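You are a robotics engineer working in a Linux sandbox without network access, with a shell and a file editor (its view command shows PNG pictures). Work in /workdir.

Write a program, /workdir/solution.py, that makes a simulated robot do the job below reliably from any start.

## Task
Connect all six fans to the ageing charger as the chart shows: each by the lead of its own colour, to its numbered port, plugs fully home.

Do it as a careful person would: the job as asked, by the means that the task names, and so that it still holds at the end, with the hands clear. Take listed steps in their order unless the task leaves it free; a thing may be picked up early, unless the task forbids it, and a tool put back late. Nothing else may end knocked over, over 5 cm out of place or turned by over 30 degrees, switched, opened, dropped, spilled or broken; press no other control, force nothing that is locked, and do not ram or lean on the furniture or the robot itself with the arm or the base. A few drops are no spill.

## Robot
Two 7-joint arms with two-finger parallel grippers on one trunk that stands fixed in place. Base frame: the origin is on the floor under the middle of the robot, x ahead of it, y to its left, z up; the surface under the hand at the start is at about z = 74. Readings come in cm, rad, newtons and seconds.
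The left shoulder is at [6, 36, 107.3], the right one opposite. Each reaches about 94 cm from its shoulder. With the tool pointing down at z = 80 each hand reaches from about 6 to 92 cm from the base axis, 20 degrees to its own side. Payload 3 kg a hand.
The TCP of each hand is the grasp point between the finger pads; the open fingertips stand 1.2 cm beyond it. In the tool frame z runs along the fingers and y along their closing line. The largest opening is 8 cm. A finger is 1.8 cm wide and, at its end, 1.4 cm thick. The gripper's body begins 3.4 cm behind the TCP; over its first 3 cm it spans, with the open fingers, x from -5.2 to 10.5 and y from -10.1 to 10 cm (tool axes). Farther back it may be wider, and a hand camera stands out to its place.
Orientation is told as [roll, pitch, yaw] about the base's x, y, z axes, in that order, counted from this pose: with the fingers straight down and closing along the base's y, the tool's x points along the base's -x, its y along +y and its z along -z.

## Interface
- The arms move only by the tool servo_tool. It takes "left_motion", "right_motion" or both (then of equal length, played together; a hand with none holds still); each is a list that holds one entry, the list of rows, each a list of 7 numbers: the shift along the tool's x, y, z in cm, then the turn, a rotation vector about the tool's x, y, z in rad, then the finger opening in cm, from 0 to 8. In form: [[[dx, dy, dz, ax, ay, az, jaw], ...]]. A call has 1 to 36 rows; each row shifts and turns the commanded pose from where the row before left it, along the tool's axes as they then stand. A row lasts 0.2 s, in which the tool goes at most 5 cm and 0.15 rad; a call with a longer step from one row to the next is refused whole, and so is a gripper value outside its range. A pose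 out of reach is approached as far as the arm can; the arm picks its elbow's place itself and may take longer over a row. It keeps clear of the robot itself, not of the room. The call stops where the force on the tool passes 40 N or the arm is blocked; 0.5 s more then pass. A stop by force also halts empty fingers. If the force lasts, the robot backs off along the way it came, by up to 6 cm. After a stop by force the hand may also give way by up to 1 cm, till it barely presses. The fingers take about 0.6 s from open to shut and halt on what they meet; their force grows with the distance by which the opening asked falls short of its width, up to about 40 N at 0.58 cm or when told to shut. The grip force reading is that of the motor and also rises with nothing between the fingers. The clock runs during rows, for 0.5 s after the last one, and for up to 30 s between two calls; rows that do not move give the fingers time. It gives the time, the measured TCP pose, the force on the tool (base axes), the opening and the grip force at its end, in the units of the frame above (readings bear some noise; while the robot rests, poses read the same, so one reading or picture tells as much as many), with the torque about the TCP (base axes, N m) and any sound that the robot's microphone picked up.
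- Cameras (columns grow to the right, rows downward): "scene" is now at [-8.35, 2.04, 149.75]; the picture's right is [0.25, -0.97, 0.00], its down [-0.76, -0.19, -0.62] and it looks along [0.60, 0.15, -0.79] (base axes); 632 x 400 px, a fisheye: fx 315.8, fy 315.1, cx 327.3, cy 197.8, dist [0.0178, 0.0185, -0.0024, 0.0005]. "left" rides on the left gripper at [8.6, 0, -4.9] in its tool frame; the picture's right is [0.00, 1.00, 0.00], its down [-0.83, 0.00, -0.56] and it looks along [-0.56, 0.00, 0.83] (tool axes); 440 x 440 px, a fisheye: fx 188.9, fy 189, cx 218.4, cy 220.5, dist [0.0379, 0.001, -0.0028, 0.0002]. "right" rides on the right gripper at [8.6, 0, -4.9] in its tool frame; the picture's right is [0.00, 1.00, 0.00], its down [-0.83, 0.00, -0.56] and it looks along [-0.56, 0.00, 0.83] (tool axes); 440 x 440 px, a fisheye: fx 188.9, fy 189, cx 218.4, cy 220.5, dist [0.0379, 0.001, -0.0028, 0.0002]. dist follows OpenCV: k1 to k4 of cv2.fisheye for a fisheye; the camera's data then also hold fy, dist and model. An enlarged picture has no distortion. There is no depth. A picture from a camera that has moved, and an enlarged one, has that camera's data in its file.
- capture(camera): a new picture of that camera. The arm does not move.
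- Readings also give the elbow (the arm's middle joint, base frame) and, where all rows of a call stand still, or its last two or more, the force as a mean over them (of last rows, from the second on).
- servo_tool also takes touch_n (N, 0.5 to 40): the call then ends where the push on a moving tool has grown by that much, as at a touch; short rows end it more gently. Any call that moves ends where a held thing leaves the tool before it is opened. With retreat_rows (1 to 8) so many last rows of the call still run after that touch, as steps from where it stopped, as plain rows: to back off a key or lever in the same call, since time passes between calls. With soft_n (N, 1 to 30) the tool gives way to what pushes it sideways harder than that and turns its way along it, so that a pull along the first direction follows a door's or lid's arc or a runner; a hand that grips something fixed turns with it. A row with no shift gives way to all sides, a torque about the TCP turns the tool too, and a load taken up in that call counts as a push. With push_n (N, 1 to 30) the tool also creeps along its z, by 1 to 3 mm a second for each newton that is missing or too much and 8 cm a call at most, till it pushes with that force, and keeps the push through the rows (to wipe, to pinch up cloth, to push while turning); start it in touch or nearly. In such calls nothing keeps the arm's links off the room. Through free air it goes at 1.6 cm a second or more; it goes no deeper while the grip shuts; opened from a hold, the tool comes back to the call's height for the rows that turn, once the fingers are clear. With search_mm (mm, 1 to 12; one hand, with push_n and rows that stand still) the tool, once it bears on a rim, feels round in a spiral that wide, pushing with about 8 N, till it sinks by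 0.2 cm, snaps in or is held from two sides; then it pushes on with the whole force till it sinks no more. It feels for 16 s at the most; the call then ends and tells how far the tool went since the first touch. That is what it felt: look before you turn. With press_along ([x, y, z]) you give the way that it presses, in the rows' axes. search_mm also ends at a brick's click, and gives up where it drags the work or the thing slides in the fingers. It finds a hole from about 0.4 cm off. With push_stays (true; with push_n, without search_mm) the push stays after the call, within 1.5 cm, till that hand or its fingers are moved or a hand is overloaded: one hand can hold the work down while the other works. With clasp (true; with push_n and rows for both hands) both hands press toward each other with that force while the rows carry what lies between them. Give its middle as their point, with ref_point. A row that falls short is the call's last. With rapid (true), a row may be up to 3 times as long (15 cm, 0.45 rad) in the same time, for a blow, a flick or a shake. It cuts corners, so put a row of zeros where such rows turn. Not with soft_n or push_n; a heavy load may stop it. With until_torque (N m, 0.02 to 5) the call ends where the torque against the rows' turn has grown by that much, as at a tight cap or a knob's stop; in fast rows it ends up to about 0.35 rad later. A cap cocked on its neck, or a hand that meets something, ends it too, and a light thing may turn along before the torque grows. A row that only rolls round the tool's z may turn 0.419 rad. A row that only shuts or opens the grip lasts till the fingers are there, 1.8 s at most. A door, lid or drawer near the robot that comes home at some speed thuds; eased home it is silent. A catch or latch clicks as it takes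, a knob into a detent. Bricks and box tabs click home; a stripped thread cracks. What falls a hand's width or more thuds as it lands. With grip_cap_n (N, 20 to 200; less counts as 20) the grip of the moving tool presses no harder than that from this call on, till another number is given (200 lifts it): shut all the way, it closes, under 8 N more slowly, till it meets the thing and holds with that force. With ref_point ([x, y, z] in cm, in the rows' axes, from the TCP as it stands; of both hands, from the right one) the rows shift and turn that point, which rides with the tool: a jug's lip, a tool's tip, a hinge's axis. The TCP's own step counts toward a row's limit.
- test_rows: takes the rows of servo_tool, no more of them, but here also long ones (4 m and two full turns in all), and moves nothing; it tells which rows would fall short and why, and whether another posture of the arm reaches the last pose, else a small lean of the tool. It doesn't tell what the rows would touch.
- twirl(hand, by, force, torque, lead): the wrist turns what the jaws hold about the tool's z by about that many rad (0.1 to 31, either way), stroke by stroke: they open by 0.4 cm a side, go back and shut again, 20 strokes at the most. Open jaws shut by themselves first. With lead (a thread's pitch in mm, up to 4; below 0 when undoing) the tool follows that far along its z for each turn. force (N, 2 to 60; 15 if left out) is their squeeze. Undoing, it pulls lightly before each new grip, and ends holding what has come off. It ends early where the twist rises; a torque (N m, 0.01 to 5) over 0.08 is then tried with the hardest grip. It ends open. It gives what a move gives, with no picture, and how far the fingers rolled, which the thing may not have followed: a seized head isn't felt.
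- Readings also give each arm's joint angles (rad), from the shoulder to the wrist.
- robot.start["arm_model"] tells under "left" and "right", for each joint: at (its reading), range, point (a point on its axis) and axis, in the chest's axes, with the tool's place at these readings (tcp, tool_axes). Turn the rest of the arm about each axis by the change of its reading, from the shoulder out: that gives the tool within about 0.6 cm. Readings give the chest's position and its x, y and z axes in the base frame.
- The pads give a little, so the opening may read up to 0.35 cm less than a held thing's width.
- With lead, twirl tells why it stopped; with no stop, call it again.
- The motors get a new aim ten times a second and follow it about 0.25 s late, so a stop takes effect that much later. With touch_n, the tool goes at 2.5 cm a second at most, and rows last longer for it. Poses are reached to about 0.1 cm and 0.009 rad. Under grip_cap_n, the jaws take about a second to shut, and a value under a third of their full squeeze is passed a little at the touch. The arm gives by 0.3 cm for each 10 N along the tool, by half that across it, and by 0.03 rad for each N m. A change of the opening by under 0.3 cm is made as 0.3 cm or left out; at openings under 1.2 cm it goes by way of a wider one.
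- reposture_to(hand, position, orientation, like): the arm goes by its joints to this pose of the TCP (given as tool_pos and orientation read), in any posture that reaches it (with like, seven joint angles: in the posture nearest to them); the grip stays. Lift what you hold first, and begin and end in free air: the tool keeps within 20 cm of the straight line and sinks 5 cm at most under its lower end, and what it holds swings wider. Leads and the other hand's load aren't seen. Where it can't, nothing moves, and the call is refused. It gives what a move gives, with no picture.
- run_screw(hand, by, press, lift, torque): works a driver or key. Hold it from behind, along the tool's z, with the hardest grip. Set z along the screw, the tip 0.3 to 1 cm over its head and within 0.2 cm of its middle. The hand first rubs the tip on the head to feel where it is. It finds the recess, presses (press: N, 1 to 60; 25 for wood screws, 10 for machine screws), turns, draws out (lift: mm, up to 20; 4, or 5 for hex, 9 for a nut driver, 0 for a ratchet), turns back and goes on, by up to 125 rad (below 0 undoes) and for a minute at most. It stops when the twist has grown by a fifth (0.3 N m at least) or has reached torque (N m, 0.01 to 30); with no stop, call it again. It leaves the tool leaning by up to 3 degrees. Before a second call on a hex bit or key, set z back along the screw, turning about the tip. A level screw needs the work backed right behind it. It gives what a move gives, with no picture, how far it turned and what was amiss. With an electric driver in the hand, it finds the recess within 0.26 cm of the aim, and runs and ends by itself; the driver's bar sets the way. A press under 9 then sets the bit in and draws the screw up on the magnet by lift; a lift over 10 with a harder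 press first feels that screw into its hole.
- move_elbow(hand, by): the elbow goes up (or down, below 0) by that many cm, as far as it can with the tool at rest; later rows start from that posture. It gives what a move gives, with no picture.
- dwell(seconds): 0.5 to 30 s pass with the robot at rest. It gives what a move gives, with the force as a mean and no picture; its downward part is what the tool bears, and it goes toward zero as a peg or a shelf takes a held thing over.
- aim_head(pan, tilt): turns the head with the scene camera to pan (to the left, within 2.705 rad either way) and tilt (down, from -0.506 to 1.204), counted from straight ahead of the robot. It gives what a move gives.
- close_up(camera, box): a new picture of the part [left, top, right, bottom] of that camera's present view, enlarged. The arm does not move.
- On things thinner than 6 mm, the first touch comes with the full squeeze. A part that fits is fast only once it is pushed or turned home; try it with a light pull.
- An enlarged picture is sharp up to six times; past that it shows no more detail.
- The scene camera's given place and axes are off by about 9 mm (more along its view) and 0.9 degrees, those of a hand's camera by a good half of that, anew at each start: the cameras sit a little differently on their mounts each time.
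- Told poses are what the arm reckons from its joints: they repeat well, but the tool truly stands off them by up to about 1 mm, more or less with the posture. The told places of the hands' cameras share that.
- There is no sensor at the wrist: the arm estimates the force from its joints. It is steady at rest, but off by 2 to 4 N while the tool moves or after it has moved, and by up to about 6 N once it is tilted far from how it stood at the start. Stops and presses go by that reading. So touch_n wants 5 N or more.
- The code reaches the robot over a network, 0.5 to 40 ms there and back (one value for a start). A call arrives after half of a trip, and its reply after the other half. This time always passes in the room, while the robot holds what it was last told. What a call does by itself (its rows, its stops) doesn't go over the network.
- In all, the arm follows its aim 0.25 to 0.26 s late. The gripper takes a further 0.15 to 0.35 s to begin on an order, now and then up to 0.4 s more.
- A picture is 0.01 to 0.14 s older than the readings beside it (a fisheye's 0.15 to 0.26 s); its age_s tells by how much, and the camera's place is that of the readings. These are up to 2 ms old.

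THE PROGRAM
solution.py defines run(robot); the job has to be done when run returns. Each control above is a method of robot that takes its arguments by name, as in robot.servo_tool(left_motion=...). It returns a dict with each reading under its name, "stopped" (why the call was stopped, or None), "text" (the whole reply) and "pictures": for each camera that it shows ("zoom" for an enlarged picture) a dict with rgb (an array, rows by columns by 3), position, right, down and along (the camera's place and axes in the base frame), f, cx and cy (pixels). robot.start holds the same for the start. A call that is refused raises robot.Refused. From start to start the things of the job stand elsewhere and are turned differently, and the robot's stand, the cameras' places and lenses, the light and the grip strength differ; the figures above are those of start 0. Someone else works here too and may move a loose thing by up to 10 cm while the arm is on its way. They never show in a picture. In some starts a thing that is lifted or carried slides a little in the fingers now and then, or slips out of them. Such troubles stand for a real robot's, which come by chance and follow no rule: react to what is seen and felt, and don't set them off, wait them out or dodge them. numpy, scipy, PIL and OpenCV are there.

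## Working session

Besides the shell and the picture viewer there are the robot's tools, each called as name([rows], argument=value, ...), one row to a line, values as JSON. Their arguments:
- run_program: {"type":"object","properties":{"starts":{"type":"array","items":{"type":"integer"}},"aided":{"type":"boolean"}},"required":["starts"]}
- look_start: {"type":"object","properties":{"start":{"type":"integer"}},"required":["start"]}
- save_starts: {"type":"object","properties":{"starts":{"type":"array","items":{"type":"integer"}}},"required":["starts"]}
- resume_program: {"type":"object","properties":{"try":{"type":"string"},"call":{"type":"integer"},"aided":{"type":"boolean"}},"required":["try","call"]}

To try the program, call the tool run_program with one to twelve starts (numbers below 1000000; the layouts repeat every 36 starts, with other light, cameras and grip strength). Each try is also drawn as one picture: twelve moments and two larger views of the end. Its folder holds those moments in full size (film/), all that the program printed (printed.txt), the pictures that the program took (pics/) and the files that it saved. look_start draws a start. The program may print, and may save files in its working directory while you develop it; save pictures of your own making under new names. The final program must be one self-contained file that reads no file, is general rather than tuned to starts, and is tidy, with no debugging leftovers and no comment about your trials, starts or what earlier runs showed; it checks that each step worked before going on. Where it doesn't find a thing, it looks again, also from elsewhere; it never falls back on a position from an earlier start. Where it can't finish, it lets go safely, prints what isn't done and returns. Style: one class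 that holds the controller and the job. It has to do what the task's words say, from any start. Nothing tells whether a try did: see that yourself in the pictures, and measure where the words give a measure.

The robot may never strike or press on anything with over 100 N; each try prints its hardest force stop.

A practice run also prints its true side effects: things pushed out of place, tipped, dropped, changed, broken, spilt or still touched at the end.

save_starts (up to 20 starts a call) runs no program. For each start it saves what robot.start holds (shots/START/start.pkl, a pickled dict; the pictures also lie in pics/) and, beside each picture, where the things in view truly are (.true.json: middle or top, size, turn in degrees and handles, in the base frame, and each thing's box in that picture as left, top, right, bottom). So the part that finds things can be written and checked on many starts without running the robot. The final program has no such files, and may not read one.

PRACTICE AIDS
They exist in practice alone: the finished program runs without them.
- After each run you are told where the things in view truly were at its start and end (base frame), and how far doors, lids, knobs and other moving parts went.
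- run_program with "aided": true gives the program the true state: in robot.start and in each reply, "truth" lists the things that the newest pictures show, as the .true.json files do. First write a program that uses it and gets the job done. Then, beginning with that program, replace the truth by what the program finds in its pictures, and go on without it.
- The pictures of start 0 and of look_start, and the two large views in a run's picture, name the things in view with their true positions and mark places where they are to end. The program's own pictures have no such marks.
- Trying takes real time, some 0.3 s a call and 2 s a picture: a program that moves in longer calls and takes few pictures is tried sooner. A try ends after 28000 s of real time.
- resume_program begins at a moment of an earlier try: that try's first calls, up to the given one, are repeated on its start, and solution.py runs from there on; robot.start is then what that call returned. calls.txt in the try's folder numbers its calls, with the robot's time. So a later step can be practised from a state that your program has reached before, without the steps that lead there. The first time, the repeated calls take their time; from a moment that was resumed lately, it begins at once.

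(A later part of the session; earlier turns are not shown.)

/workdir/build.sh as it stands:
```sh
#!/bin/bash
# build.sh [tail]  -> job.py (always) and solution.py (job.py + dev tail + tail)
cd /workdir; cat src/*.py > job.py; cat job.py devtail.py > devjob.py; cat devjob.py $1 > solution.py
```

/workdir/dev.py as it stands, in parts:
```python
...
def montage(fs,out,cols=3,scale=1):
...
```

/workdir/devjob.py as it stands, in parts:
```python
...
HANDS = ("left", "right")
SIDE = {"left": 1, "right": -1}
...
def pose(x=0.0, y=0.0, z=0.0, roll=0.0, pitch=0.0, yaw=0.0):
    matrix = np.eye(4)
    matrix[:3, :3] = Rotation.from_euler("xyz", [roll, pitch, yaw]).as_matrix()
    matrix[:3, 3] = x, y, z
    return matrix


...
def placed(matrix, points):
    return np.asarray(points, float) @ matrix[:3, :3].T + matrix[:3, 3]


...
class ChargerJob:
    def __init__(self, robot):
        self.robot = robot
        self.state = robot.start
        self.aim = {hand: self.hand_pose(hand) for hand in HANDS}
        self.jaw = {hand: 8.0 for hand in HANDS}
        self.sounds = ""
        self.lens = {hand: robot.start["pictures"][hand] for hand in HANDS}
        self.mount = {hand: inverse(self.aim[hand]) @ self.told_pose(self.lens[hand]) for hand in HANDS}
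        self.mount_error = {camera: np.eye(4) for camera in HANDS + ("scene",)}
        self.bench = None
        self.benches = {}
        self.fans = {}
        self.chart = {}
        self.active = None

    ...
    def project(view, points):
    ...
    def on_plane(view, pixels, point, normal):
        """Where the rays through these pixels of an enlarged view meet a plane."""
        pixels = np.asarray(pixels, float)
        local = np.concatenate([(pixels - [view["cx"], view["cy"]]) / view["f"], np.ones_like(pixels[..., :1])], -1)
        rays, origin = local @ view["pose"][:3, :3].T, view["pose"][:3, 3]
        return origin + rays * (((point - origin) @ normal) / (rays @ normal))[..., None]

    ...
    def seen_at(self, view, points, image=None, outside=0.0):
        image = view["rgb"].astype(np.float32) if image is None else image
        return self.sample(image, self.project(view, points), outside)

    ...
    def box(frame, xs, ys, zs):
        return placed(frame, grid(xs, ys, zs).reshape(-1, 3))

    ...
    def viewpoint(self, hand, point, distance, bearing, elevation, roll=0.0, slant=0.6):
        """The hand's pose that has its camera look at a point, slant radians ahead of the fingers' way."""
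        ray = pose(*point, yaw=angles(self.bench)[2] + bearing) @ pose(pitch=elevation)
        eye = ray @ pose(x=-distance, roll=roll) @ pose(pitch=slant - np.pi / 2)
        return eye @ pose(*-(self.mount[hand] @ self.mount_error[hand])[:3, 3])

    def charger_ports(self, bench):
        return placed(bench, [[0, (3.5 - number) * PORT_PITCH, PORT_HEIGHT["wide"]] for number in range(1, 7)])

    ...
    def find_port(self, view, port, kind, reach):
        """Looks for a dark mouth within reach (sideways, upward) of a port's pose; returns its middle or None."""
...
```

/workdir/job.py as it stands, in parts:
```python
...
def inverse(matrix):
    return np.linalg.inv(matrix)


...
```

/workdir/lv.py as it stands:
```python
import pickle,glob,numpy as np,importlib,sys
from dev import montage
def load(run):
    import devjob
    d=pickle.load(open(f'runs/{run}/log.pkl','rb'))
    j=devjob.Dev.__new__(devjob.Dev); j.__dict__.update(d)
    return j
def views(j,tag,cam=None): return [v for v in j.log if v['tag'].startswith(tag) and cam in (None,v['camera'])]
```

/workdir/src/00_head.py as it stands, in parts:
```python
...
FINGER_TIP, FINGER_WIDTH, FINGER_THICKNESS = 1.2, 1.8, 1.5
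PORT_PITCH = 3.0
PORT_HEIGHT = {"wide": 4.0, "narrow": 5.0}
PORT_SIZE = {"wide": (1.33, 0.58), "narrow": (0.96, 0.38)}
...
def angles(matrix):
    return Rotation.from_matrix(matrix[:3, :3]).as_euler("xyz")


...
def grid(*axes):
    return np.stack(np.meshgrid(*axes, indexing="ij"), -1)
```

View /workdir/tmp/m.png

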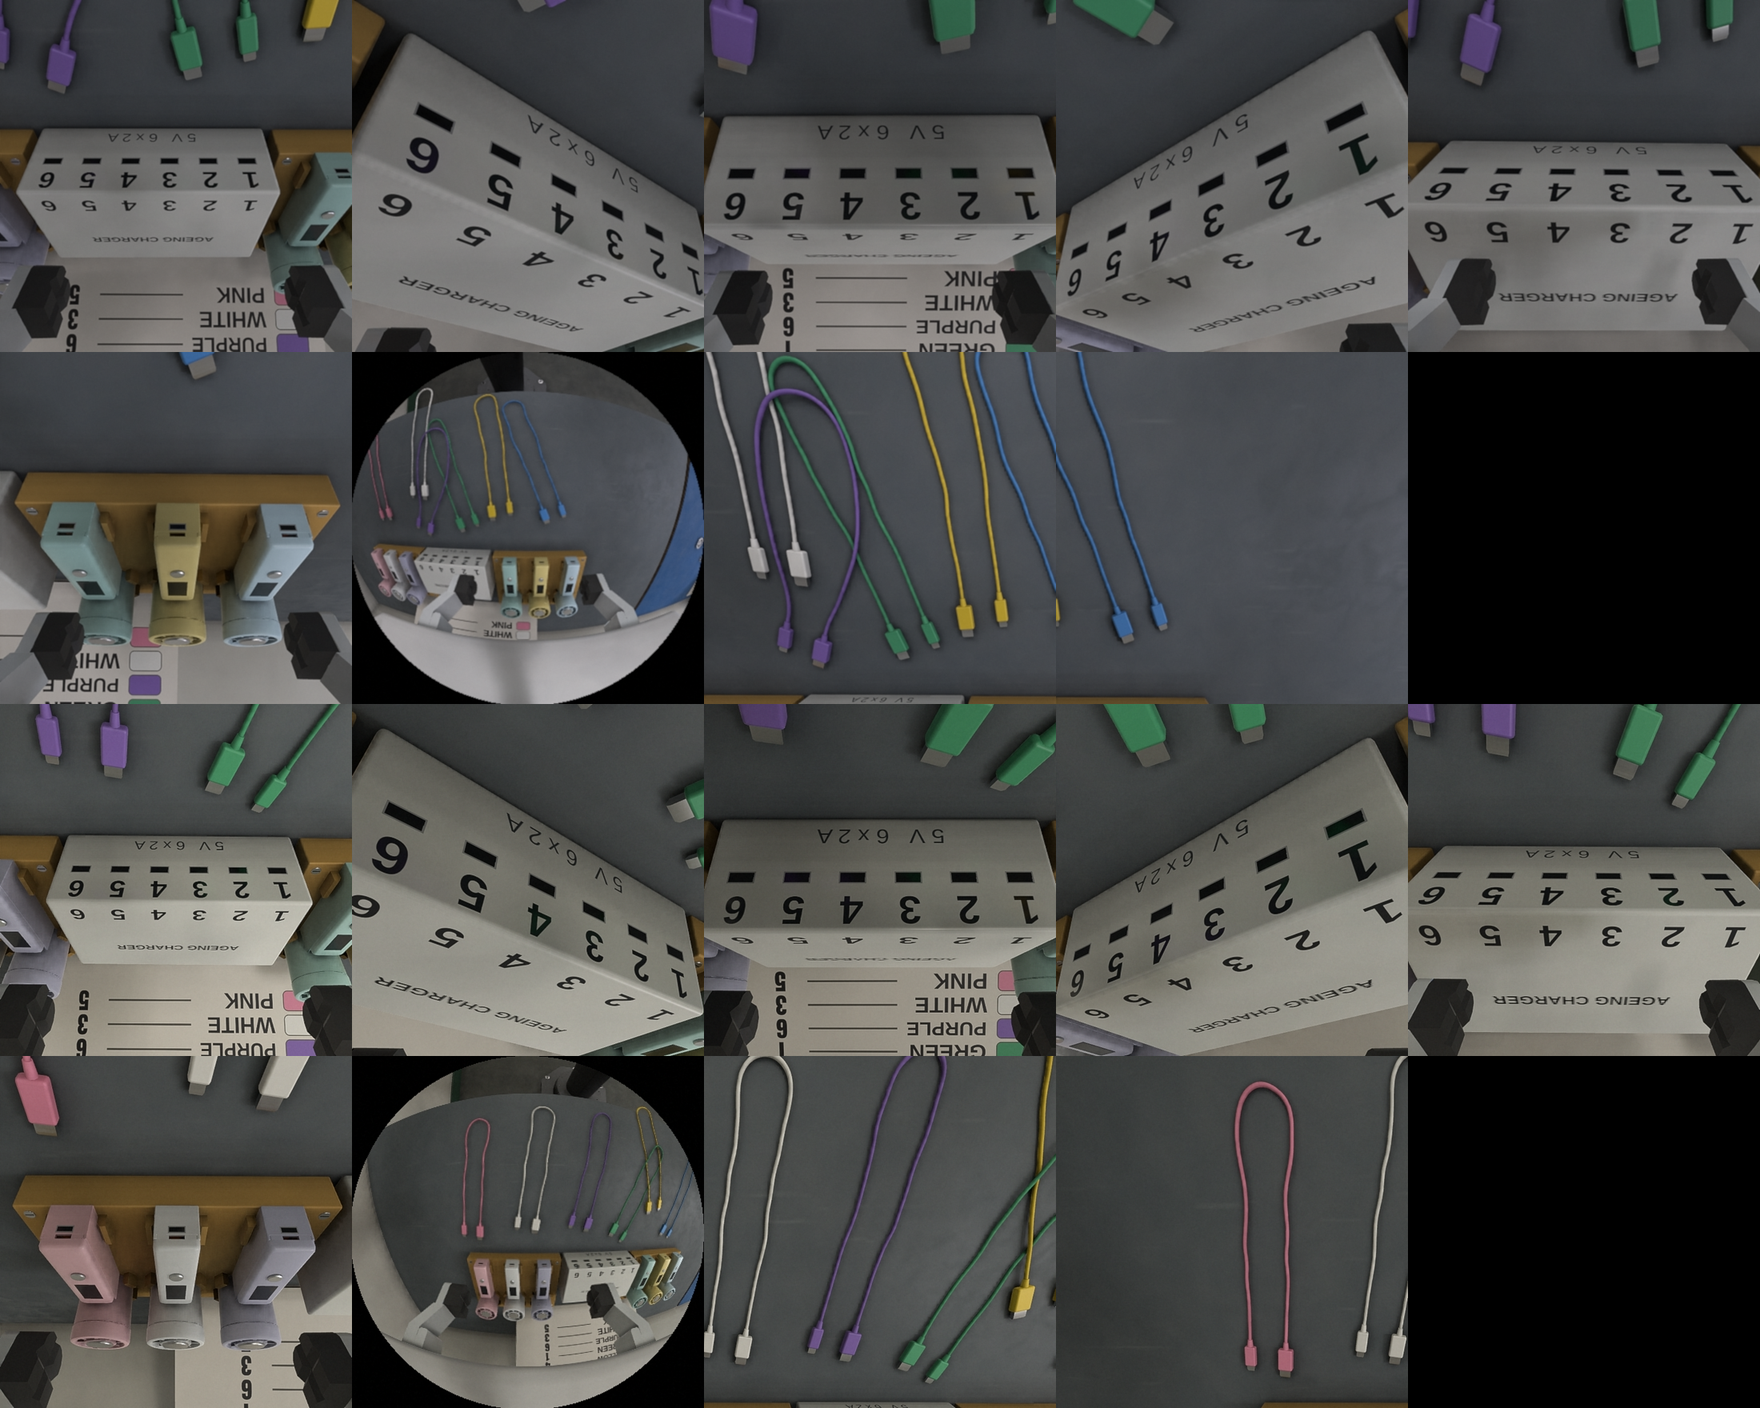

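```bash
cd /workdir && cat > tmp/ba1.py <<'E'
from lv import *
from devjob import *
true={1:(68,-8),3:(78,-13),8:(73,-13),13:(78,2)}
for s in true:
  j=load(f'013_start{s}')
  for h in HANDS:
    j.bench=j.benches[h]
    S=[]
    vs=views(j,'calibrate',h)
    for k,v in enumerate(vs):
        v=dict(v,pose=v['told']@j.mount_error[h])
        for i,p in enumerate(j.charger_ports(j.bench)):
            q=j.find_port(v,pose(*p),'wide',(0.3,0.3))
            if q is not None: S.append((k,i,j.project(v,q)))
    for sz,sv,sr in ((0.03,0.04,0.001),):
        def un(x): return pose(*true[s],74)@pose(*x[:3],yaw=x[3]),pose(*x[4:10]),x[10:].reshape(-1,6)
        def res(x):
            b,e,n=un(x); P=j.charger_ports(b)
            poses=[vs[k]['told']@e@pose(*n[k]) for k in range(5)]
            r=[(j.project(dict(vs[k],pose=poses[k]),P[i])-px)/0.25 for k,i,px in S]
            return np.concatenate(r+[x[4:7]/.6,x[7:10]/.01,[x[2]/sz],(n/([sv]*3+[sr]*3)).ravel()])
        f=least_squares(res,np.zeros(40),x_scale='jac')
        cov=np.sqrt(np.diag(np.linalg.inv(f.jac.T@f.jac)))
        print(s,h,f.x[:10],'px',np.std(f.fun[:2*len(S)])*.25, 'nuis',f.fun[-30:].reshape(5,6).std(0))
print(cov[:10])
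E
PYTHONPATH=$PYTHONPATH:. python3 tmp/ba1.py
```

```text
1 left [-0.011  0.014 -0.002 -0.002 -0.187 -0.115 -0.766  0.009  0.005  0.002] px 0.08414623937680749 nuis [1.546 0.588 0.153 0.296 0.655 0.473]
1 right [ 0.047  0.042 -0.016 -0.009  0.493 -0.088 -0.023 -0.007 -0.005  0.004] px 0.11607092706119108 nuis [1.373 0.957 0.544 0.353 0.835 0.404]
3 left [-0.013  0.034 -0.002 -0.009 -0.057  0.153  0.849  0.004  0.004  0.004] px 0.0824095363947932 nuis [0.808 0.548 0.441 0.348 0.636 0.443]
3 right [-0.062 -0.046 -0.007  0.    -0.237 -0.121  0.441  0.004  0.002  0.007] px 0.11158974338926095 nuis [1.37  0.339 0.563 0.256 0.855 0.938]
8 left [-0.052 -0.064 -0.003  0.002 -0.378  0.428  0.102  0.005 -0.004  0.003] px 0.11369312235618127 nuis [1.015 1.521 1.578 0.758 0.63  0.533]
8 right [-0.117 -0.077 -0.008 -0.005 -0.115 -0.206  0.648 -0.01  -0.006  0.001] px 0.11221210776341488 nuis [0.808 0.626 0.788 0.566 0.474 0.862]
13 left [-0.042 -0.067 -0.001  0.001  0.079  0.17  -0.621  0.004  0.006  0.001] px 0.09363921866085119 nuis [0.869 1.213 0.893 0.405 0.537 0.82 ]
13 right [-0.112 -0.071  0.005 -0.006 -0.078  0.4   -0.55  -0.004 -0.009 -0.005] px 0.09252174467108037 nuis [0.493 1.146 0.383 0.485 0.277 0.484]
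[0.043 0.046 0.029 0.004 0.077 0.048 0.039 0.002 0.003 0.003]
```

```bash
cd /workdir && cat > tmp/ba2.py <<'E'
from lv import *
from devjob import *
true={1:(68,-8),3:(78,-13),8:(73,-13),13:(78,2)}
for s in true:
  j=load(f'013_start{s}')
  for h in HANDS:
    j.bench=j.benches[h]
    S=[]
    vs=views(j,'calibrate',h)+views(j,'fans',h)
    L=np.array([[0,(3.5-n)*3,4.] for n in range(1,7)]+[[0,y*SIDE[h],5.] for y in (14.5,21.5,28.5)])
    for k,v in enumerate(vs):
        v=dict(v,pose=v['told']@j.mount_error[h])
        for i,p in enumerate(placed(j.bench,L)):
            if (k<5)!=(i<6): continue
            q=j.find_port(v,pose(*p),'wide' if i<6 else 'narrow',(0.3,0.3) if i<6 else (.5,.35))
            if q is not None: S.append((k,i,j.project(v,q)))
            else: print('none',k,i)
    for sz,sv,sr in ((0.03,0.04,0.001),):
        def un(x): return pose(*true[s],74)@pose(*x[:3],yaw=x[3]),pose(*x[4:10]),x[11:].reshape(-1,6)
        def res(x):
            b,e,n=un(x); P=placed(b,L+np.outer(np.arange(9)>5,[0,0,x[10]]))
            poses=[vs[k]['told']@e@pose(*n[k]) for k in range(6)]
            r=[(j.project(dict(vs[k],pose=poses[k]),P[i])-px)/0.25 for k,i,px in S]
            return np.concatenate(r+[x[4:7]/.6,x[7:10]/.01,[x[2]/sz],(n/([sv]*3+[sr]*3)).ravel()])
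        f=least_squares(res,np.zeros(47),x_scale='jac')
        cov=np.sqrt(np.diag(np.linalg.inv(f.jac.T@f.jac)))
        print(s,h,f.x[:11],'px',f.fun[2*len(S)-6:2*len(S)]*.25, 'nuis',f.fun[-6:-3])
print(cov[:11])
E
PYTHONPATH=$PYTHONPATH:. python3 tmp/ba2.py
```

```text
none 1 0
1 left [-0.011  0.016 -0.002 -0.002 -0.189 -0.113 -0.766  0.009  0.005  0.001 -0.041] px [-0.042  0.118  0.093 -0.054 -0.046 -0.064] nuis [0.06  0.018 0.026]
1 right [ 0.052  0.056 -0.015 -0.001  0.404 -0.087 -0.028 -0.007 -0.    -0.001  0.055] px [-0.012  0.006  0.049 -0.18  -0.164  0.135] nuis [-1.59  -0.496 -0.723]
none 5 6
3 left [-0.044  0.059 -0.005 -0.001 -0.118  0.124  0.834  0.004  0.009 -0.001 -0.03 ] px [ 0.177  0.095  0.3    0.174 -0.001 -0.082] nuis [2.187 0.288 0.408]
3 right [-0.062 -0.036 -0.007  0.001 -0.268 -0.122  0.441  0.004  0.003  0.007  0.027] px [-0.003  0.124 -0.2   -0.107 -0.007 -0.018] nuis [-2.767 -0.028 -0.074]
8 left [-0.052 -0.065 -0.003  0.002 -0.362  0.425  0.099  0.005 -0.005  0.003  0.   ] px [-0.029  0.125  0.071  0.06  -0.007 -0.176] nuis [ 0.462 -0.106 -0.193]
8 right [-0.114 -0.067 -0.008 -0.002 -0.161 -0.206  0.647 -0.01  -0.004 -0.001  0.017] px [-0.004  0.104 -0.073 -0.062 -0.066 -0.06 ] nuis [-1.833 -0.228 -0.312]
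13 left [-0.042 -0.075 -0.001  0.001  0.088  0.171 -0.62   0.004  0.006  0.001  0.038] px [ 0.059  0.074  0.031  0.111  0.064 -0.185] nuis [1.967 0.015 0.03 ]
13 right [-0.118 -0.085  0.009 -0.    -0.164  0.396 -0.564 -0.004 -0.004 -0.008 -0.032] px [ 0.167  0.064 -0.045  0.048 -0.009 -0.151] nuis [ 1.618 -0.366 -0.752]
[0.043 0.046 0.029 0.002 0.062 0.048 0.039 0.002 0.002 0.001 0.051]
```

```bash
cd /workdir && cat > tmp/reach.py <<'E'
import pickle,numpy as np
from job import *
np.set_printoptions(precision=2,suppress=True,linewidth=200)
st=pickle.load(open('shots/0/start.pkl','rb'))
m=st['arm_model']['left']; print(m)
E
PYTHONPATH=$PYTHONPATH:. python3 tmp/reach.py
```

```text
{'at': [0.2693, -0.07679, 0.08779, 2.14693, 0.0075, 1.07058, 0.35325], 'range': [[-2.86234, 2.86234], [-1.72788, 1.72788], [-2.86234, 2.86234], [0.10472, 3.03687], [-2.86234, 2.86234], [-0.57596, 3.12414], [-3.64774, 2.07694]], 'point': [[6.0, 36.0, 0.0], [6.0, 36.0, 0.0], [3.66, 36.64, 31.51], [11.37, 33.77, 32.14], [46.68, 20.68, 20.98], [46.68, 20.68, 20.98], [54.94, 17.64, 10.28]], 'axis': [[0.0, 0.0, -1.0], [0.2661, 0.9639, 0.0], [0.0739, -0.0204, -0.9971], [0.3493, 0.937, 0.0067], [-0.8235, 0.3036, 0.4792], [0.3459, 0.9383, 0.0001], [-0.0005, 0.0001, 1.0]], 'slides': [False, False, False, False, False, False, False], 'tcp': [54.95, 17.64, 0.28], 'tool_axes': [[-1.0, 0.0, -0.0005], [0.0, 1.0, -0.0001], [0.0005, -0.0001, -1.0]]}
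```

```bash
cd /workdir && cat > tmp/reach.py <<'E'
import pickle,numpy as np
from job import *
np.set_printoptions(precision=2,suppress=True,linewidth=200)
st=pickle.load(open('shots/0/start.pkl','rb'))
m=st['arm_model']['left']
def fk(q):
    T=np.eye(4)
    for a,p,ax,qi in zip(m['at'],m['point'],m['axis'],q):
        R=Rotation.from_rotvec(np.array(ax)/np.linalg.norm(ax)*(qi-a)).as_matrix(); M=np.eye(4); M[:3,:3]=R; M[:3,3]=np.array(p)-R@p
        T=T@M
    E=np.eye(4);E[:3,3]=m['tcp']; return pose(z=107.3)@T@E
lo,hi=np.array(m['range']).T
def ik(T):
    def r(q):
        D=inverse(T)@fk(q); return np.r_[D[:3,3],Rotation.from_matrix(D[:3,:3]).as_rotvec()*30,(q-m['at'])*[0,0,.01,0,.01,0,0]]
    f=least_squares(r,m['at'],bounds=(lo,hi)); return np.linalg.norm(f.fun[:6]),f.x
for z in (75.3,79,86,95):
  for p in (0,-.15,-.3):
    out=[]
    for d in (78,80,81,82,83,84,85,86,88,90):
        e,q=ik(pose(6+d*np.cos(.6),36-d*np.sin(.6),z,pitch=p)); out.append('%d:%.2f'%(d,q[3]) if e<.02 else '%d:--'%d)
    print(z,p,*out)
E
PYTHONPATH=$PYTHONPATH:. python3 tmp/reach.py
cat > tmp/b.py <<'E'
import json,glob,numpy as np
for s in range(18):
    th={}
    for f in glob.glob(f'shots/{s}/pics/*.true.json'):
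        for t in json.load(open(f))['things']: th[t['name']]=t
    P=np.array([t['centre'] for n,t in th.items() if 'plug' in n])
    print(s,P[:,0].max(),P[:,0].min(),P[:,1].mean().round(1)-5.5)
E
python3 tmp/b.py
```

```text
75.3 0 78:0.92 80:-- 81:-- 82:-- 83:-- 84:-- 85:-- 86:-- 88:-- 90:--
75.3 -0.15 78:1.14 80:0.95 81:0.82 82:0.57 83:-- 84:-- 85:-- 86:-- 88:-- 90:--
75.3 -0.3 78:1.29 80:1.13 81:1.05 82:0.94 83:0.80 84:0.53 85:-- 86:-- 88:-- 90:--
79 0 78:0.98 80:0.66 81:-- 82:-- 83:-- 84:-- 85:-- 86:-- 88:-- 90:--
79 -0.15 78:1.19 80:1.01 81:0.90 82:0.74 83:-- 84:-- 85:-- 86:-- 88:-- 90:--
79 -0.3 78:1.33 80:1.19 81:1.11 82:1.01 83:0.90 84:0.74 85:-- 86:-- 88:-- 90:--
86 0 78:1.02 80:0.76 81:-- 82:-- 83:-- 84:-- 85:-- 86:-- 88:-- 90:--
86 -0.15 78:1.23 80:1.07 81:0.96 82:0.83 83:0.61 84:-- 85:-- 86:-- 88:-- 90:--
86 -0.3 78:1.38 80:1.25 81:1.17 82:1.08 83:0.98 84:0.86 85:0.67 86:-- 88:-- 90:--
95 0 78:0.97 80:0.64 81:-- 82:-- 83:-- 84:-- 85:-- 86:-- 88:-- 90:--
95 -0.15 78:1.21 80:1.03 81:0.92 82:0.78 83:-- 84:-- 85:-- 86:-- 88:-- 90:--
95 -0.3 78:1.37 80:1.24 81:1.16 82:1.07 83:0.97 84:0.84 85:0.64 86:-- 88:-- 90:--
0 62.8 54.9 -3.8
1 62.1 52.0 -8.4
2 68.4 58.4 -10.7
3 72.6 65.1 -11.8
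4 57.2 51.0 1.0
5 57.3 51.5 -12.0
6 58.1 50.1 0.9000000000000004
7 63.5 53.6 -8.0
8 68.4 59.0 -14.8
9 68.5 63.5 7.300000000000001
10 58.8 55.1 -7.3
11 62.4 53.5 2.5999999999999996
12 63.6 54.8 -0.09999999999999964
13 71.5 64.9 2.6999999999999993
14 62.1 57.0 -14.5
15 71.2 62.7 -2.7
16 61.3 57.7 -10.0
17 62.8 49.1 0.9000000000000004
```

```bash
cd /workdir && cat > tmp/col.py <<'E'
from lv import *
from devjob import *
import json
for s in (1,3,8,13):
  j=load(f'013_start{s}')
  th={}
  for f in glob.glob(f'shots/{s}/pics/*.true.json'):
      for t in json.load(open(f))['things']: th[t['name']]=t
  for h in HANDS:
    for v in views(j,'overview',h)[1:]:
        tab=np.median(v['rgb'].reshape(-1,3),0)
        out=[]
        for n,t in th.items():
            if 'wide' in n:
                a=np.radians(t['yaw']+90)
                c=np.nanmean(j.seen_at(v,j.box(pose(*t['centre'],yaw=a),[-.5,0,.5],[-.3,.3],[.4])[None],outside=np.nan)[0],0)
                if np.isfinite(c).all(): out.append(f"{n.split()[0]} {(c/tab).round(2)}")
        print(s,h,tab,*out)
    v=views(j,'fans',h)[0]; b=j.benches[h]
    print('   fans',*[j.seen_at(v,j.box(b,[0],y*SIDE[h]+np.array([-.6,0,.6]),[3.7,4.1])[None])[0].mean(0).round() for y in (14.5,21.5,28.5)], 'charger',j.seen_at(views(j,'calibrate',h)[2],j.box(b,[0],[-6,-3,0,3,6],[2.9])[None])[0].mean(0).round())
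E
PYTHONPATH=$PYTHONPATH:. python3 tmp/col.py 2>/dev/null
```

```text
1 left [66. 70. 73.] yellow [2.52 2.02 0.61] green [0.85 1.56 1.11] purple [1.4  1.03 1.7 ] white [2.55 2.36 2.24]
1 left [73. 76. 81.] blue [0.81 1.32 1.85]
   fans [ 87. 106. 103.] [105.  97.  64.] [109. 123. 132.] charger [86. 86. 84.]
1 right [47. 51. 54.] yellow [1.95 1.7  1.06] green [0.93 1.41 1.13] purple [1.22 0.97 1.5 ] white [2.84 2.66 2.54]
1 right [49. 54. 58.]
   fans [ 88.  90. 104.] [102. 106. 109.] [99. 81. 86.] charger [91. 94. 95.]
3 left [56. 60. 64.] blue [0.83 1.39 1.97] yellow [2.4  1.96 0.62] green [0.74 1.34 0.96] purple [1.25 0.96 1.5 ] white [1.73 1.64 1.54]
3 left [70. 74. 79.] blue [0.76 1.21 1.68] yellow [2.04 1.71 0.64] green [0.67 1.13 0.84] purple [1.01 0.82 1.22] white [1.6  1.54 1.44]
   fans [100. 122. 122.] [137. 130.  90.] [110. 128. 139.] charger [87. 89. 90.]
3 right [64. 65. 67.] yellow [2.   1.62 0.52] green [0.62 1.22 0.85] purple [1.36 1.01 1.7 ] white [2.42 2.28 2.17]
3 right [61. 62. 64.]
   fans [119. 114. 132.] [135. 131. 135.] [133. 102. 109.] charger [111. 108. 108.]
8 left [76. 75. 70.] blue [0.93 1.56 2.22] yellow [2.55 2.1  0.58] green [0.81 1.61 1.12] purple [1.3  0.96 1.62] white [2.19 2.06 1.96]
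8 left [97. 96. 91.] blue [0.77 1.27 1.77] yellow [2.07 1.7  0.48]
   fans [105. 120. 103.] [114.  99.  58.] [117. 126. 120.] charger [108. 102.  89.]
8 right [73. 76. 75.] yellow [2.78 2.33 1.18] green [1.03 1.76 1.28] purple [1.52 1.14 1.86] white [2.46 2.31 2.19]
8 right [62. 65. 64.] white [2.76 2.58 2.45]
   fans [102. 101. 107.] [121. 120. 113.] [114.  89.  87.] charger [92. 91. 84.]
13 left [71. 74. 78.] yellow [2.59 2.11 0.62] green [0.82 1.62 1.13] purple [1.39 1.   1.71] white [2.24 2.08 1.96]
13 left [84. 87. 94.] blue [0.85 1.31 1.79]
   fans [76. 92. 90.] [104.  95.  64.] [ 89. 100. 109.] charger [86. 86. 85.]
13 right [72. 69. 69.] green [0.94 1.67 1.19] purple [1.49 1.12 1.85] white [2.47 2.38 2.23]
13 right [65. 63. 62.]
   fans [99. 93. 99.] [106.  99.  95.] [96. 72. 71.] charger [103.  96.  90.]
```

```bash
cd /workdir && cat > src/30_find.py <<'E'

    # ---------------------------------------------------------------- loose plugs

    def tints(self, view):
        """Each pixel's brightness, and its colour as a departure from the table's grey."""
        rgb = cv2.GaussianBlur(view["rgb"].astype(np.float32), (0, 0), 0.7) * self.balance[view["camera"]]
        bright = rgb.mean(2)
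        return bright, (rgb - bright[..., None]) / (bright[..., None] + 6)

    @staticmethod
    def hue_match(tint, colour):
        way = np.array(LEAD_COLOURS[colour]) / np.mean(LEAD_COLOURS[colour]) - 1
        along = tint @ way / np.linalg.norm(way)
        across = np.sqrt(np.maximum((tint ** 2).sum(-1) - along ** 2, 0))
        return np.clip((along - 1.5 * across - 0.06) / 0.1, 0, 1).astype(np.float32)

    def read_table(self, view):
        """Adds to a view of the table the masks of each lead's colour and of all that is not bare table."""
        rows, columns = view["rgb"].shape[:2]
        spots = self.on_plane(view, grid(np.arange(4, rows, 8), np.arange(4, columns, 8))[..., ::-1], self.bench[:3, 3], self.bench[:3, 2])
        ahead = placed(inverse(self.bench), spots)[..., 0]
        bare = (ahead > -33) & (ahead < -0.5)
        coarse = cv2.blur(view["rgb"].astype(np.float32), (4, 4))[4::8, 4::8]
        grey = np.median(coarse[bare] if bare.any() else coarse.reshape(-1, 3), 0) + 1
        self.balance[view["camera"]] = grey.mean() / grey
        bright, tint = self.tints(view)
        table = ndimage.percentile_filter(np.where(bare, coarse.mean(2), grey.mean()), 40, size=25)
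        lit = bright / (cv2.resize(table, (columns, rows)) + 1)
        strength = np.linalg.norm(tint, axis=2)
        view["masks"] = {colour: self.hue_match(tint, colour) for colour in LEAD_COLOURS if colour != "white"}
        view["masks"]["white"] = np.clip((lit - 1.25) / 0.35, 0, 1) * np.clip((0.24 - strength) / 0.08, 0, 1)
        view["clutter"] = np.maximum(np.clip((lit - 1.25) / 0.35, 0, 1), np.clip((strength - 0.12) / 0.1, 0, 1))
        return view

    def top_view(self, views, layer, frame, xs, ys):
        """The mean of a mask of several views, laid out on a plane; below zero where none sees it."""
        points = placed(frame, grid(xs, ys, [0.0])[:, :, 0])
        layers = np.array([self.seen_at(view, points, layer(view), np.nan) for view in views])
        count = np.isfinite(layers).sum(0)
        return np.where(count > 0, np.nansum(layers, 0) / np.maximum(count, 1), -1).astype(np.float32)

    @staticmethod
    def stencil(kind, yaw, cell):
        length, width, _ = PLUG_SIZE[kind]
        span = np.arange(-int(3.2 / cell), int(3.2 / cell) + 1) * cell
        x, y, _ = np.moveaxis(placed(pose(yaw=-yaw), grid(span, span, [0.0])[:, :, 0]), -1, 0)
        beyond = np.maximum(np.abs(x) - length / 2, np.abs(y) - width / 2)
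        body = np.clip(0.5 - beyond / cell, 0, 1)
        tail = (x < -length / 2) & (x > -length / 2 - 1.6) & (np.abs(y) < 0.25)
        nose = (x > length / 2 + METAL[kind] + 0.2) & (x < 3.1) & (np.abs(y) < 0.3)
        margin = (1 - body) * (beyond < 0.45) * (np.abs(y) > np.where(x < 0, 0.4, width / 2))
        parts = (0.8, body), (0.2, tail), (-0.8, margin), (-0.2, nose)
        return sum(weight * part / part.sum() for weight, part in parts).astype(np.float32)

    def spot_plugs(self, views, colour, kinds, xs, ys, height=0.5):
        """The likeliest poses of these ends of a lead, within a patch of the bench's table."""
        cell, frame = xs[1] - xs[0], self.bench @ pose(z=height)
        mask = np.maximum(self.top_view(views, lambda view: view["masks"][colour], frame, xs, ys), 0)
        mask[xs > -0.4] = 0
        yaws = np.radians(np.arange(-180, 180, 8))
        scores = np.array([[cv2.filter2D(mask, -1, self.stencil(kind, yaw, cell), borderType=cv2.BORDER_CONSTANT)
                            for yaw in yaws] for kind in ENDS])
        best, found = scores.max(1), []
        for _ in range(2):
            i, j = np.unravel_index(best.max(0).argmax(), mask.shape)
            near = np.hypot(*np.moveaxis(grid(xs - xs[i], ys - ys[j]), -1, 0))
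            guesses = {}
            for index, kind in enumerate(ENDS):
                k, l = np.unravel_index(np.where(near < 0.6, best[index], -1).argmax(), mask.shape)
                guesses[kind] = best[index, k, l], frame @ pose(xs[k], ys[l], yaw=yaws[scores[index, :, k, l].argmax()])
            best[:, near < 1.5] = -1
            if max(score for score, _ in guesses.values()) > 0.5:
                found.append(guesses)
        return found
E
python3 - <<'E'
h=open('src/00_head.py').read()
h=h.replace('''PORT_PITCH = 3.0
''','''ENDS = ("wide", "narrow")
PLUG_SIZE = {"wide": (2.6, 1.6, 0.8), "narrow": (2.35, 1.2, 0.65)}
METAL = {"wide": 0.9, "narrow": 0.65}
LEAD_COLOURS = {"blue": (0.8, 1.3, 1.85), "yellow": (2.4, 2.0, 0.58), "green": (0.8, 1.55, 1.1),
                "purple": (1.38, 1.02, 1.7), "white": (2.5, 2.35, 2.2), "pink": (2.3, 1.3, 1.45)}
PORT_PITCH = 3.0
''')
open('src/00_head.py','w').write(h)
a=open('src/10_arms.py').read()
a=a.replace('''        self.bench = None
''','''        self.balance = {camera: np.ones(3, np.float32) for camera in self.mount_error}
        self.bench = None
''')
open('src/10_arms.py','w').write(a)
E
./build.sh t1.py
cat > tmp/f1.py <<'E'
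from lv import *
from devjob import *
import time
ims=[]
for s in (1,3,8,13):
  j=load(f'013_start{s}'); j.balance={}
  for h in HANDS:
    j.bench=j.benches[h]
    vs=[j.read_table(v) for v in views(j,'overview',h)[1:]]
    t=time.time()
    for c in (list(LEAD_COLOURS)[:3] if h=='left' else list(LEAD_COLOURS)[3:]):
        f=j.spot_plugs(vs,c,ENDS,np.arange(-28,0,.15),np.arange(-44,44,.15))
        print(s,c,*[' '.join(f'{k} {g[k][0]:.2f}' for k in g)+f" {g['wide'][1][:2,3].round(1)} {np.degrees(angles(g['wide'][1])[2]):.0f} |" for g in f])
    print(time.time()-t)
    if h=='right':
        v=vs[1]; print('pink',np.median(v['rgb'][v['masks']['pink']>.9],0)/np.median(v['rgb'].reshape(-1,3),0))
    for v in vs:
        im=sum(v['masks'][c][...,None]*np.array(LEAD_COLOURS[c])*100 for c in LEAD_COLOURS)+v['clutter'][...,None]*np.array([60,0,0])*(sum(v['masks'].values())<.3)[...,None]*4
        ims.append(np.clip(im,0,255).astype(np.uint8))
montage(ims,'tmp/m.png',cols=4,scale=.8)
E
PYTHONPATH=$PYTHONPATH:. python3 tmp/f1.py
```

```text
1 blue wide 0.90 narrow 0.76 [57.3 17.9] 21 | wide 0.76 narrow 0.60 [58.4 14. ] 21 |
1 yellow wide 0.92 narrow 0.75 [57.   6.7] 5 | wide 0.69 narrow 0.59 [57.6  2.8] 5 |
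1 green wide 0.89 narrow 0.73 [59.6 -1.3] 13 | wide 0.67 narrow 0.58 [60.4 -5. ] 21 |
1.3364014625549316
1 purple wide 0.87 narrow 0.76 [ 60.2 -18. ] -21 | wide 0.71 narrow 0.59 [ 61.7 -14.3] -21 |
1 white wide 0.74 narrow 0.90 [ 51.9 -17.6] -5 | wide 0.90 narrow 0.66 [ 52.4 -13.7] -5 |
1 pink wide 0.91 narrow 0.74 [ 57.3 -33.1] 3 | wide 0.75 narrow 0.60 [ 56.9 -29.1] 3 |
1.3219215869903564
pink [2.122 1.278 1.414]
3 blue wide 0.82 narrow 0.62 [70.  17.3] -20 | wide 0.63 narrow 0.55 [68. 14.] -12 |
3 yellow wide 0.68 narrow 0.79 [52.4 -0.1] 180 | wide 0.65 narrow 0.77 [52.4  3.8] 180 |
3 green wide 0.56 narrow 0.67 [ 52.1 -13.8] -164 | wide 0.55 narrow 0.65 [51.3 -9.3] -164 |
1.2897441387176514
3 purple wide 0.89 narrow 0.73 [ 70.2 -17.3] -11 | wide 0.65 narrow 0.57 [ 69.8 -13. ] -3 |
3 white wide 0.78 narrow 0.90 [ 72.6 -26.1] 29 | wide 0.90 narrow 0.66 [ 70.7 -22.6] 29 |
3 pink wide 0.91 narrow 0.80 [ 62.2 -39.4] -3 | wide 0.81 narrow 0.60 [ 61.4 -34.9] -19 |
1.3162245750427246
pink [2.328 1.435 1.609]
8 blue wide 0.89 narrow 0.76 [67.2 12.3] -20 | wide 0.78 narrow 0.59 [65.7  8.5] -20 |
8 yellow wide 0.91 narrow 0.71 [58.8  3.7] 12 | wide 0.65 narrow 0.58 [59.3 -0.4] 20 |
8 green wide 0.90 narrow 0.78 [68.1 -6.3] -20 | wide 0.70 narrow 0.59 [66.  -9.9] -20 |
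1.3238911628723145
8 purple wide 0.86 narrow 0.79 [ 64.5 -21.3] -12 | wide 0.71 narrow 0.58 [ 65.  -17.2] -12 |
8 white wide 0.74 narrow 0.87 [ 65.1 -33.1] -4 | wide 0.86 narrow 0.66 [ 65.6 -29.2] -4 |
8 pink wide 0.87 narrow 0.69 [ 66.7 -46.2] -12 | wide 0.70 narrow 0.57 [ 66.7 -42.1] -12 |
1.314924955368042
pink [2.177 1.338 1.516]
13 blue wide 0.89 narrow 0.67 [71.3 33. ] -28 | wide 0.67 narrow 0.59 [69.3 29.5] -28 |
13 yellow wide 0.89 narrow 0.75 [64.8 19.9] 12 | wide 0.73 narrow 0.59 [65.3 15.8] 4 |
13 green wide 0.89 narrow 0.84 [71.4 11.4] -28 | wide 0.82 narrow 0.60 [69.3  8.1] -28 |
1.3433747291564941
13 purple wide 0.89 narrow 0.85 [67.6 -5.9] 4 | wide 0.78 narrow 0.63 [67.2 -1.9] 4 |
13 white wide 0.89 narrow 0.62 [ 66.3 -11.6] 20 | wide 0.82 narrow 0.87 [ 67.2 -15.4] 20 |
13 pink wide 0.88 narrow 0.68 [ 63.2 -23.9] -4 | wide 0.68 narrow 0.58 [ 64.7 -19.7] -4 |
1.3076119422912598
pink [1.908 1.302 1.387]
```

View /workdir/tmp/m.png

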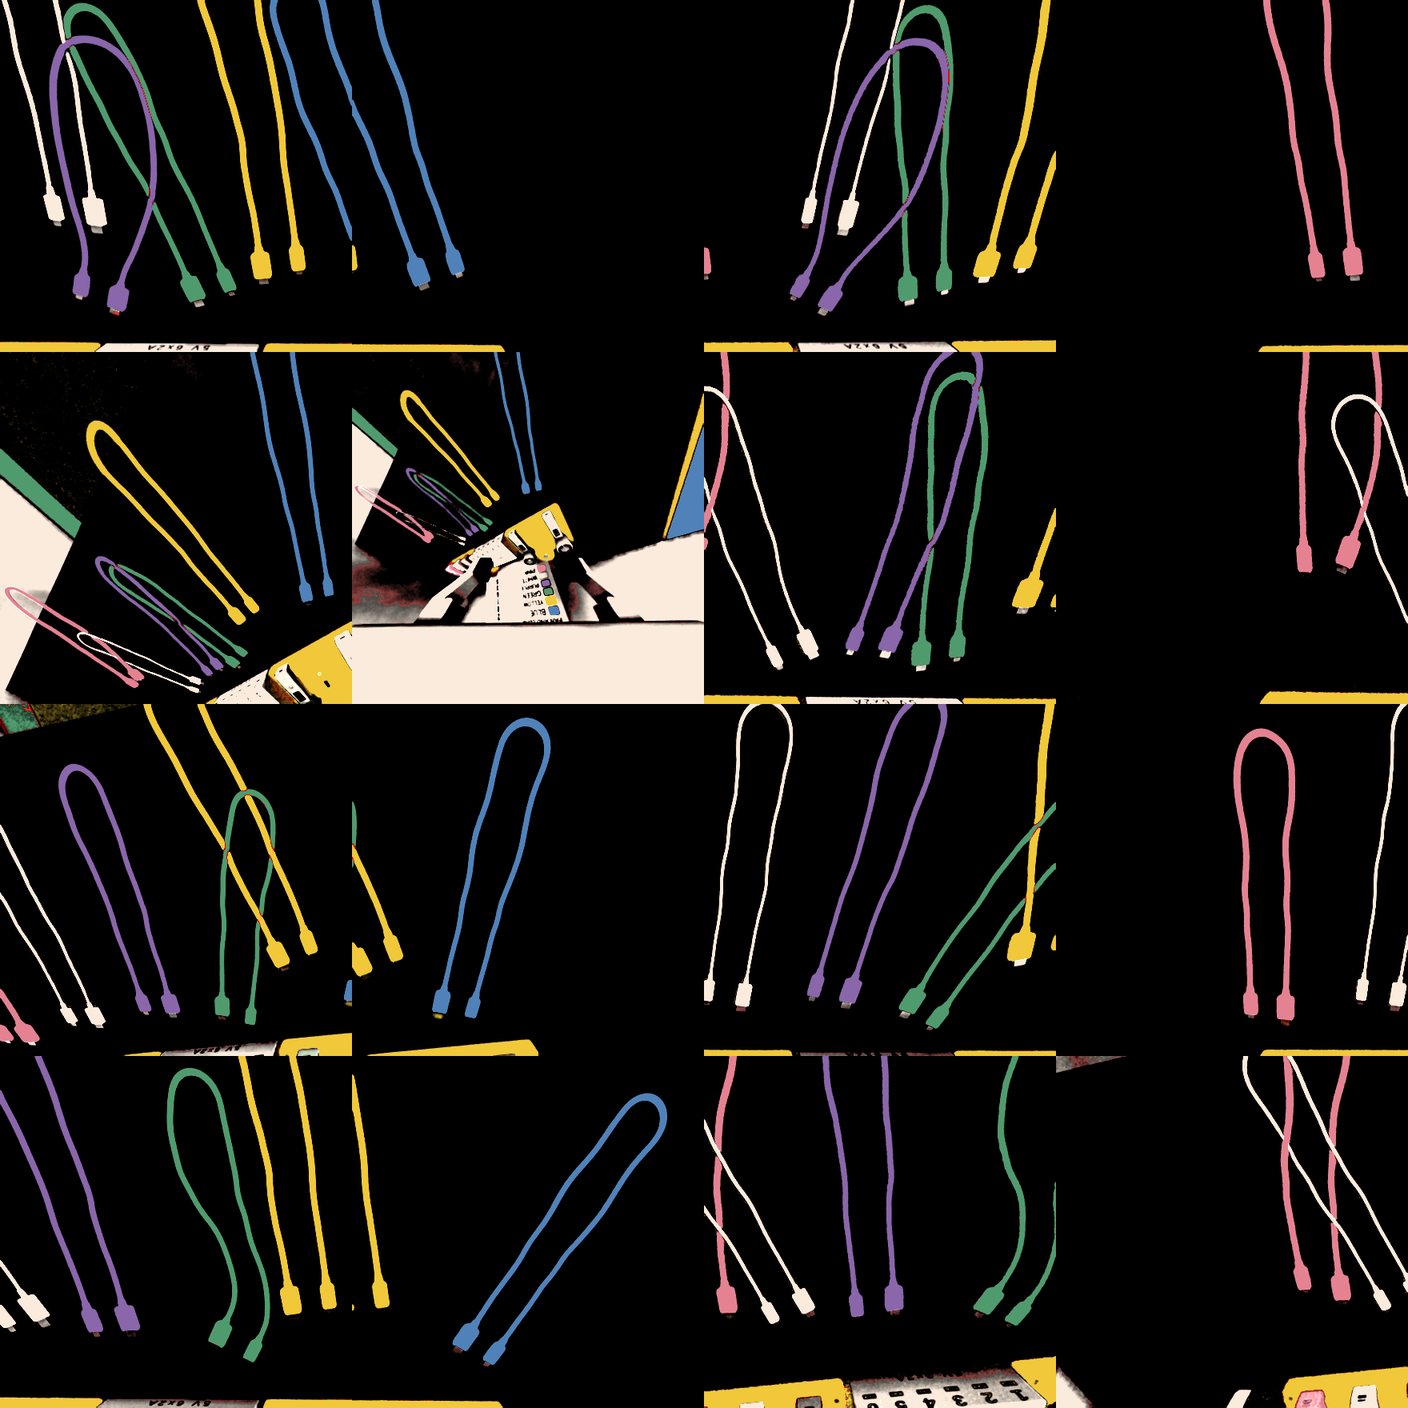

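```bash
cd /workdir && cat > tmp/f2.py <<'E'
from lv import *
from devjob import *
for s in (3,8,13):
  j=load(f'013_start{s}')
  for h in HANDS:
    j.bench=j.benches[h]; side=SIDE[h]
    for tag,T in (('fans',j.viewpoint(h, placed(j.bench, [0, 21.5 * side, 5]), 17, 0, 0.6)),('overview',j.viewpoint(h, placed(j.bench, [-14, 18 * side, 0]), 32, 0, 1.4, slant=0.35))):
        v=views(j,tag,h)[0]
        print(s,h,tag,T[:3,3],angles(T),v['hand'][:3,3],angles(v['hand']))
print(j.state['text'])
E
PYTHONPATH=$PYTHONPATH:. python3 tmp/f2.py; cat runs/013_start3/calls.txt | sed -n 15,26p
```

```text
3 left fans [72.915  8.709 87.397] [ 0.    -0.371 -0.001] [82.497 10.029 87.309] [-0.049 -0.531 -0.556]
3 left overview [65.623  5.215 99.822] [-0.     0.179 -0.001] [73.235 12.591 98.53 ] [-0.042  0.015 -0.578]
3 right fans [ 73.875 -34.024  87.499] [ 0.    -0.371  0.02 ] [ 73.896 -33.967  87.529] [-0.001 -0.372  0.019]
3 right overview [ 66.4   -30.676  99.637] [0.    0.179 0.02 ] [ 66.368 -30.641  99.689] [0.003 0.182 0.027]
8 left fans [68.108  8.923 86.626] [ 0.    -0.371  0.008] [70.146 10.061 86.215] [-0.021 -0.435 -0.115]
8 left overview [60.164  5.359 99.039] [0.    0.179 0.008] [61.055  7.828 98.116] [-0.02   0.111 -0.128]
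8 right fans [ 68.136 -34.472  87.618] [ 0.    -0.371 -0.002] [ 68.093 -34.475  87.571] [-0.004 -0.368  0.001]
8 right overview [ 60.914 -30.956  99.804] [ 0.     0.179 -0.002] [ 60.916 -30.999  99.837] [-0.002  0.18  -0.004]
13 left fans [73.934 23.468 86.634] [-0.    -0.371  0.007] [73.83  23.51  86.541] [-0.001 -0.372  0.009]
13 left overview [66.001 19.909 98.559] [0.    0.179 0.007] [65.924 19.944 98.534] [0.002 0.178 0.009]
13 right fans [ 73.893 -19.331  86.355] [ 0.    -0.371  0.004] [ 69.267 -17.508  86.798] [-0.026 -0.45  -0.148]
13 right overview [ 65.722 -15.86   98.462] [-0.     0.179  0.004] [ 60.898 -12.388  98.181] [-0.022  0.097 -0.163]
t: 40.1
left_tool_pos: [43.87, 47.01, 100.0]
left_orientation: [-0.003, -0.002, 0.002]
left_ft_force: [-0.7, 0.1, -0.1]
left_moment: [0.01, -0.16, 0.16]
left_grip_width: 8.0
left_grip_force: 0.1
left_joint angles: [-0.412, -0.372, 0.131, 2.658, 0.068, 0.853, -0.333]
left_elbow: [2.88, 33.49, 139.69]
right_tool_pos: [60.9, -12.42, 98.18]
right_orientation: [-0.022, 0.096, -0.162]
right_ft_force: [-2.2, -1.5, -0.2]
right_moment: [0.2, -0.17, -0.1]
right_grip_width: 8.0
right_grip_force: 0.2
right_joint angles: [0.456, 0.288, -0.063, 1.904, 0.058, 1.044, 0.524]
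right_elbow: [21.4, -29.01, 135.2]
right joints allow a turn about the tool's z of: [1.571, -4.712]
chest position: [-0.02, 0.03, 107.31]
chest axes: [[1.0, 0.0, 0.0001], [0.0, 1.0, 0.0], [-0.0001, 0.0, 1.0]]
head pan, tilt: [0.0, 0.799]
15 18.9 s servo_tool
16 18.9 s close_up
17 21.2 s servo_tool
18 21.2 s close_up
19 22.9 s servo_tool
20 23.0 s capture
21 23.0 s close_up
22 23.1 s close_up
23 25.8 s servo_tool
24 28.7 s servo_tool
25 28.7 s close_up
26 30.6 s servo_tool
```

```bash
cd /workdir && cat > tmp/ch.py <<'E'
from lv import *
from devjob import *
ims=[]
for s in (1,3,8,13):
  j=load(f'013_start{s}'); b=pose(*{1:(68,-8),3:(78,-13),8:(73,-13),13:(78,2)}[s],74)
  v=views(j,'chart')[0]
  P=placed(b@pose(x=14,pitch=.25),grid([0.],np.arange(24,-24,-.1),np.arange(40,2,-.1))[0])
  ims.append(j.seen_at(v,P).transpose(1,0,2).astype(np.uint8).copy())
montage(ims,'tmp/m.png',cols=2)
E
PYTHONPATH=$PYTHONPATH:. python3 tmp/ch.py
```

```text
(no output)
```

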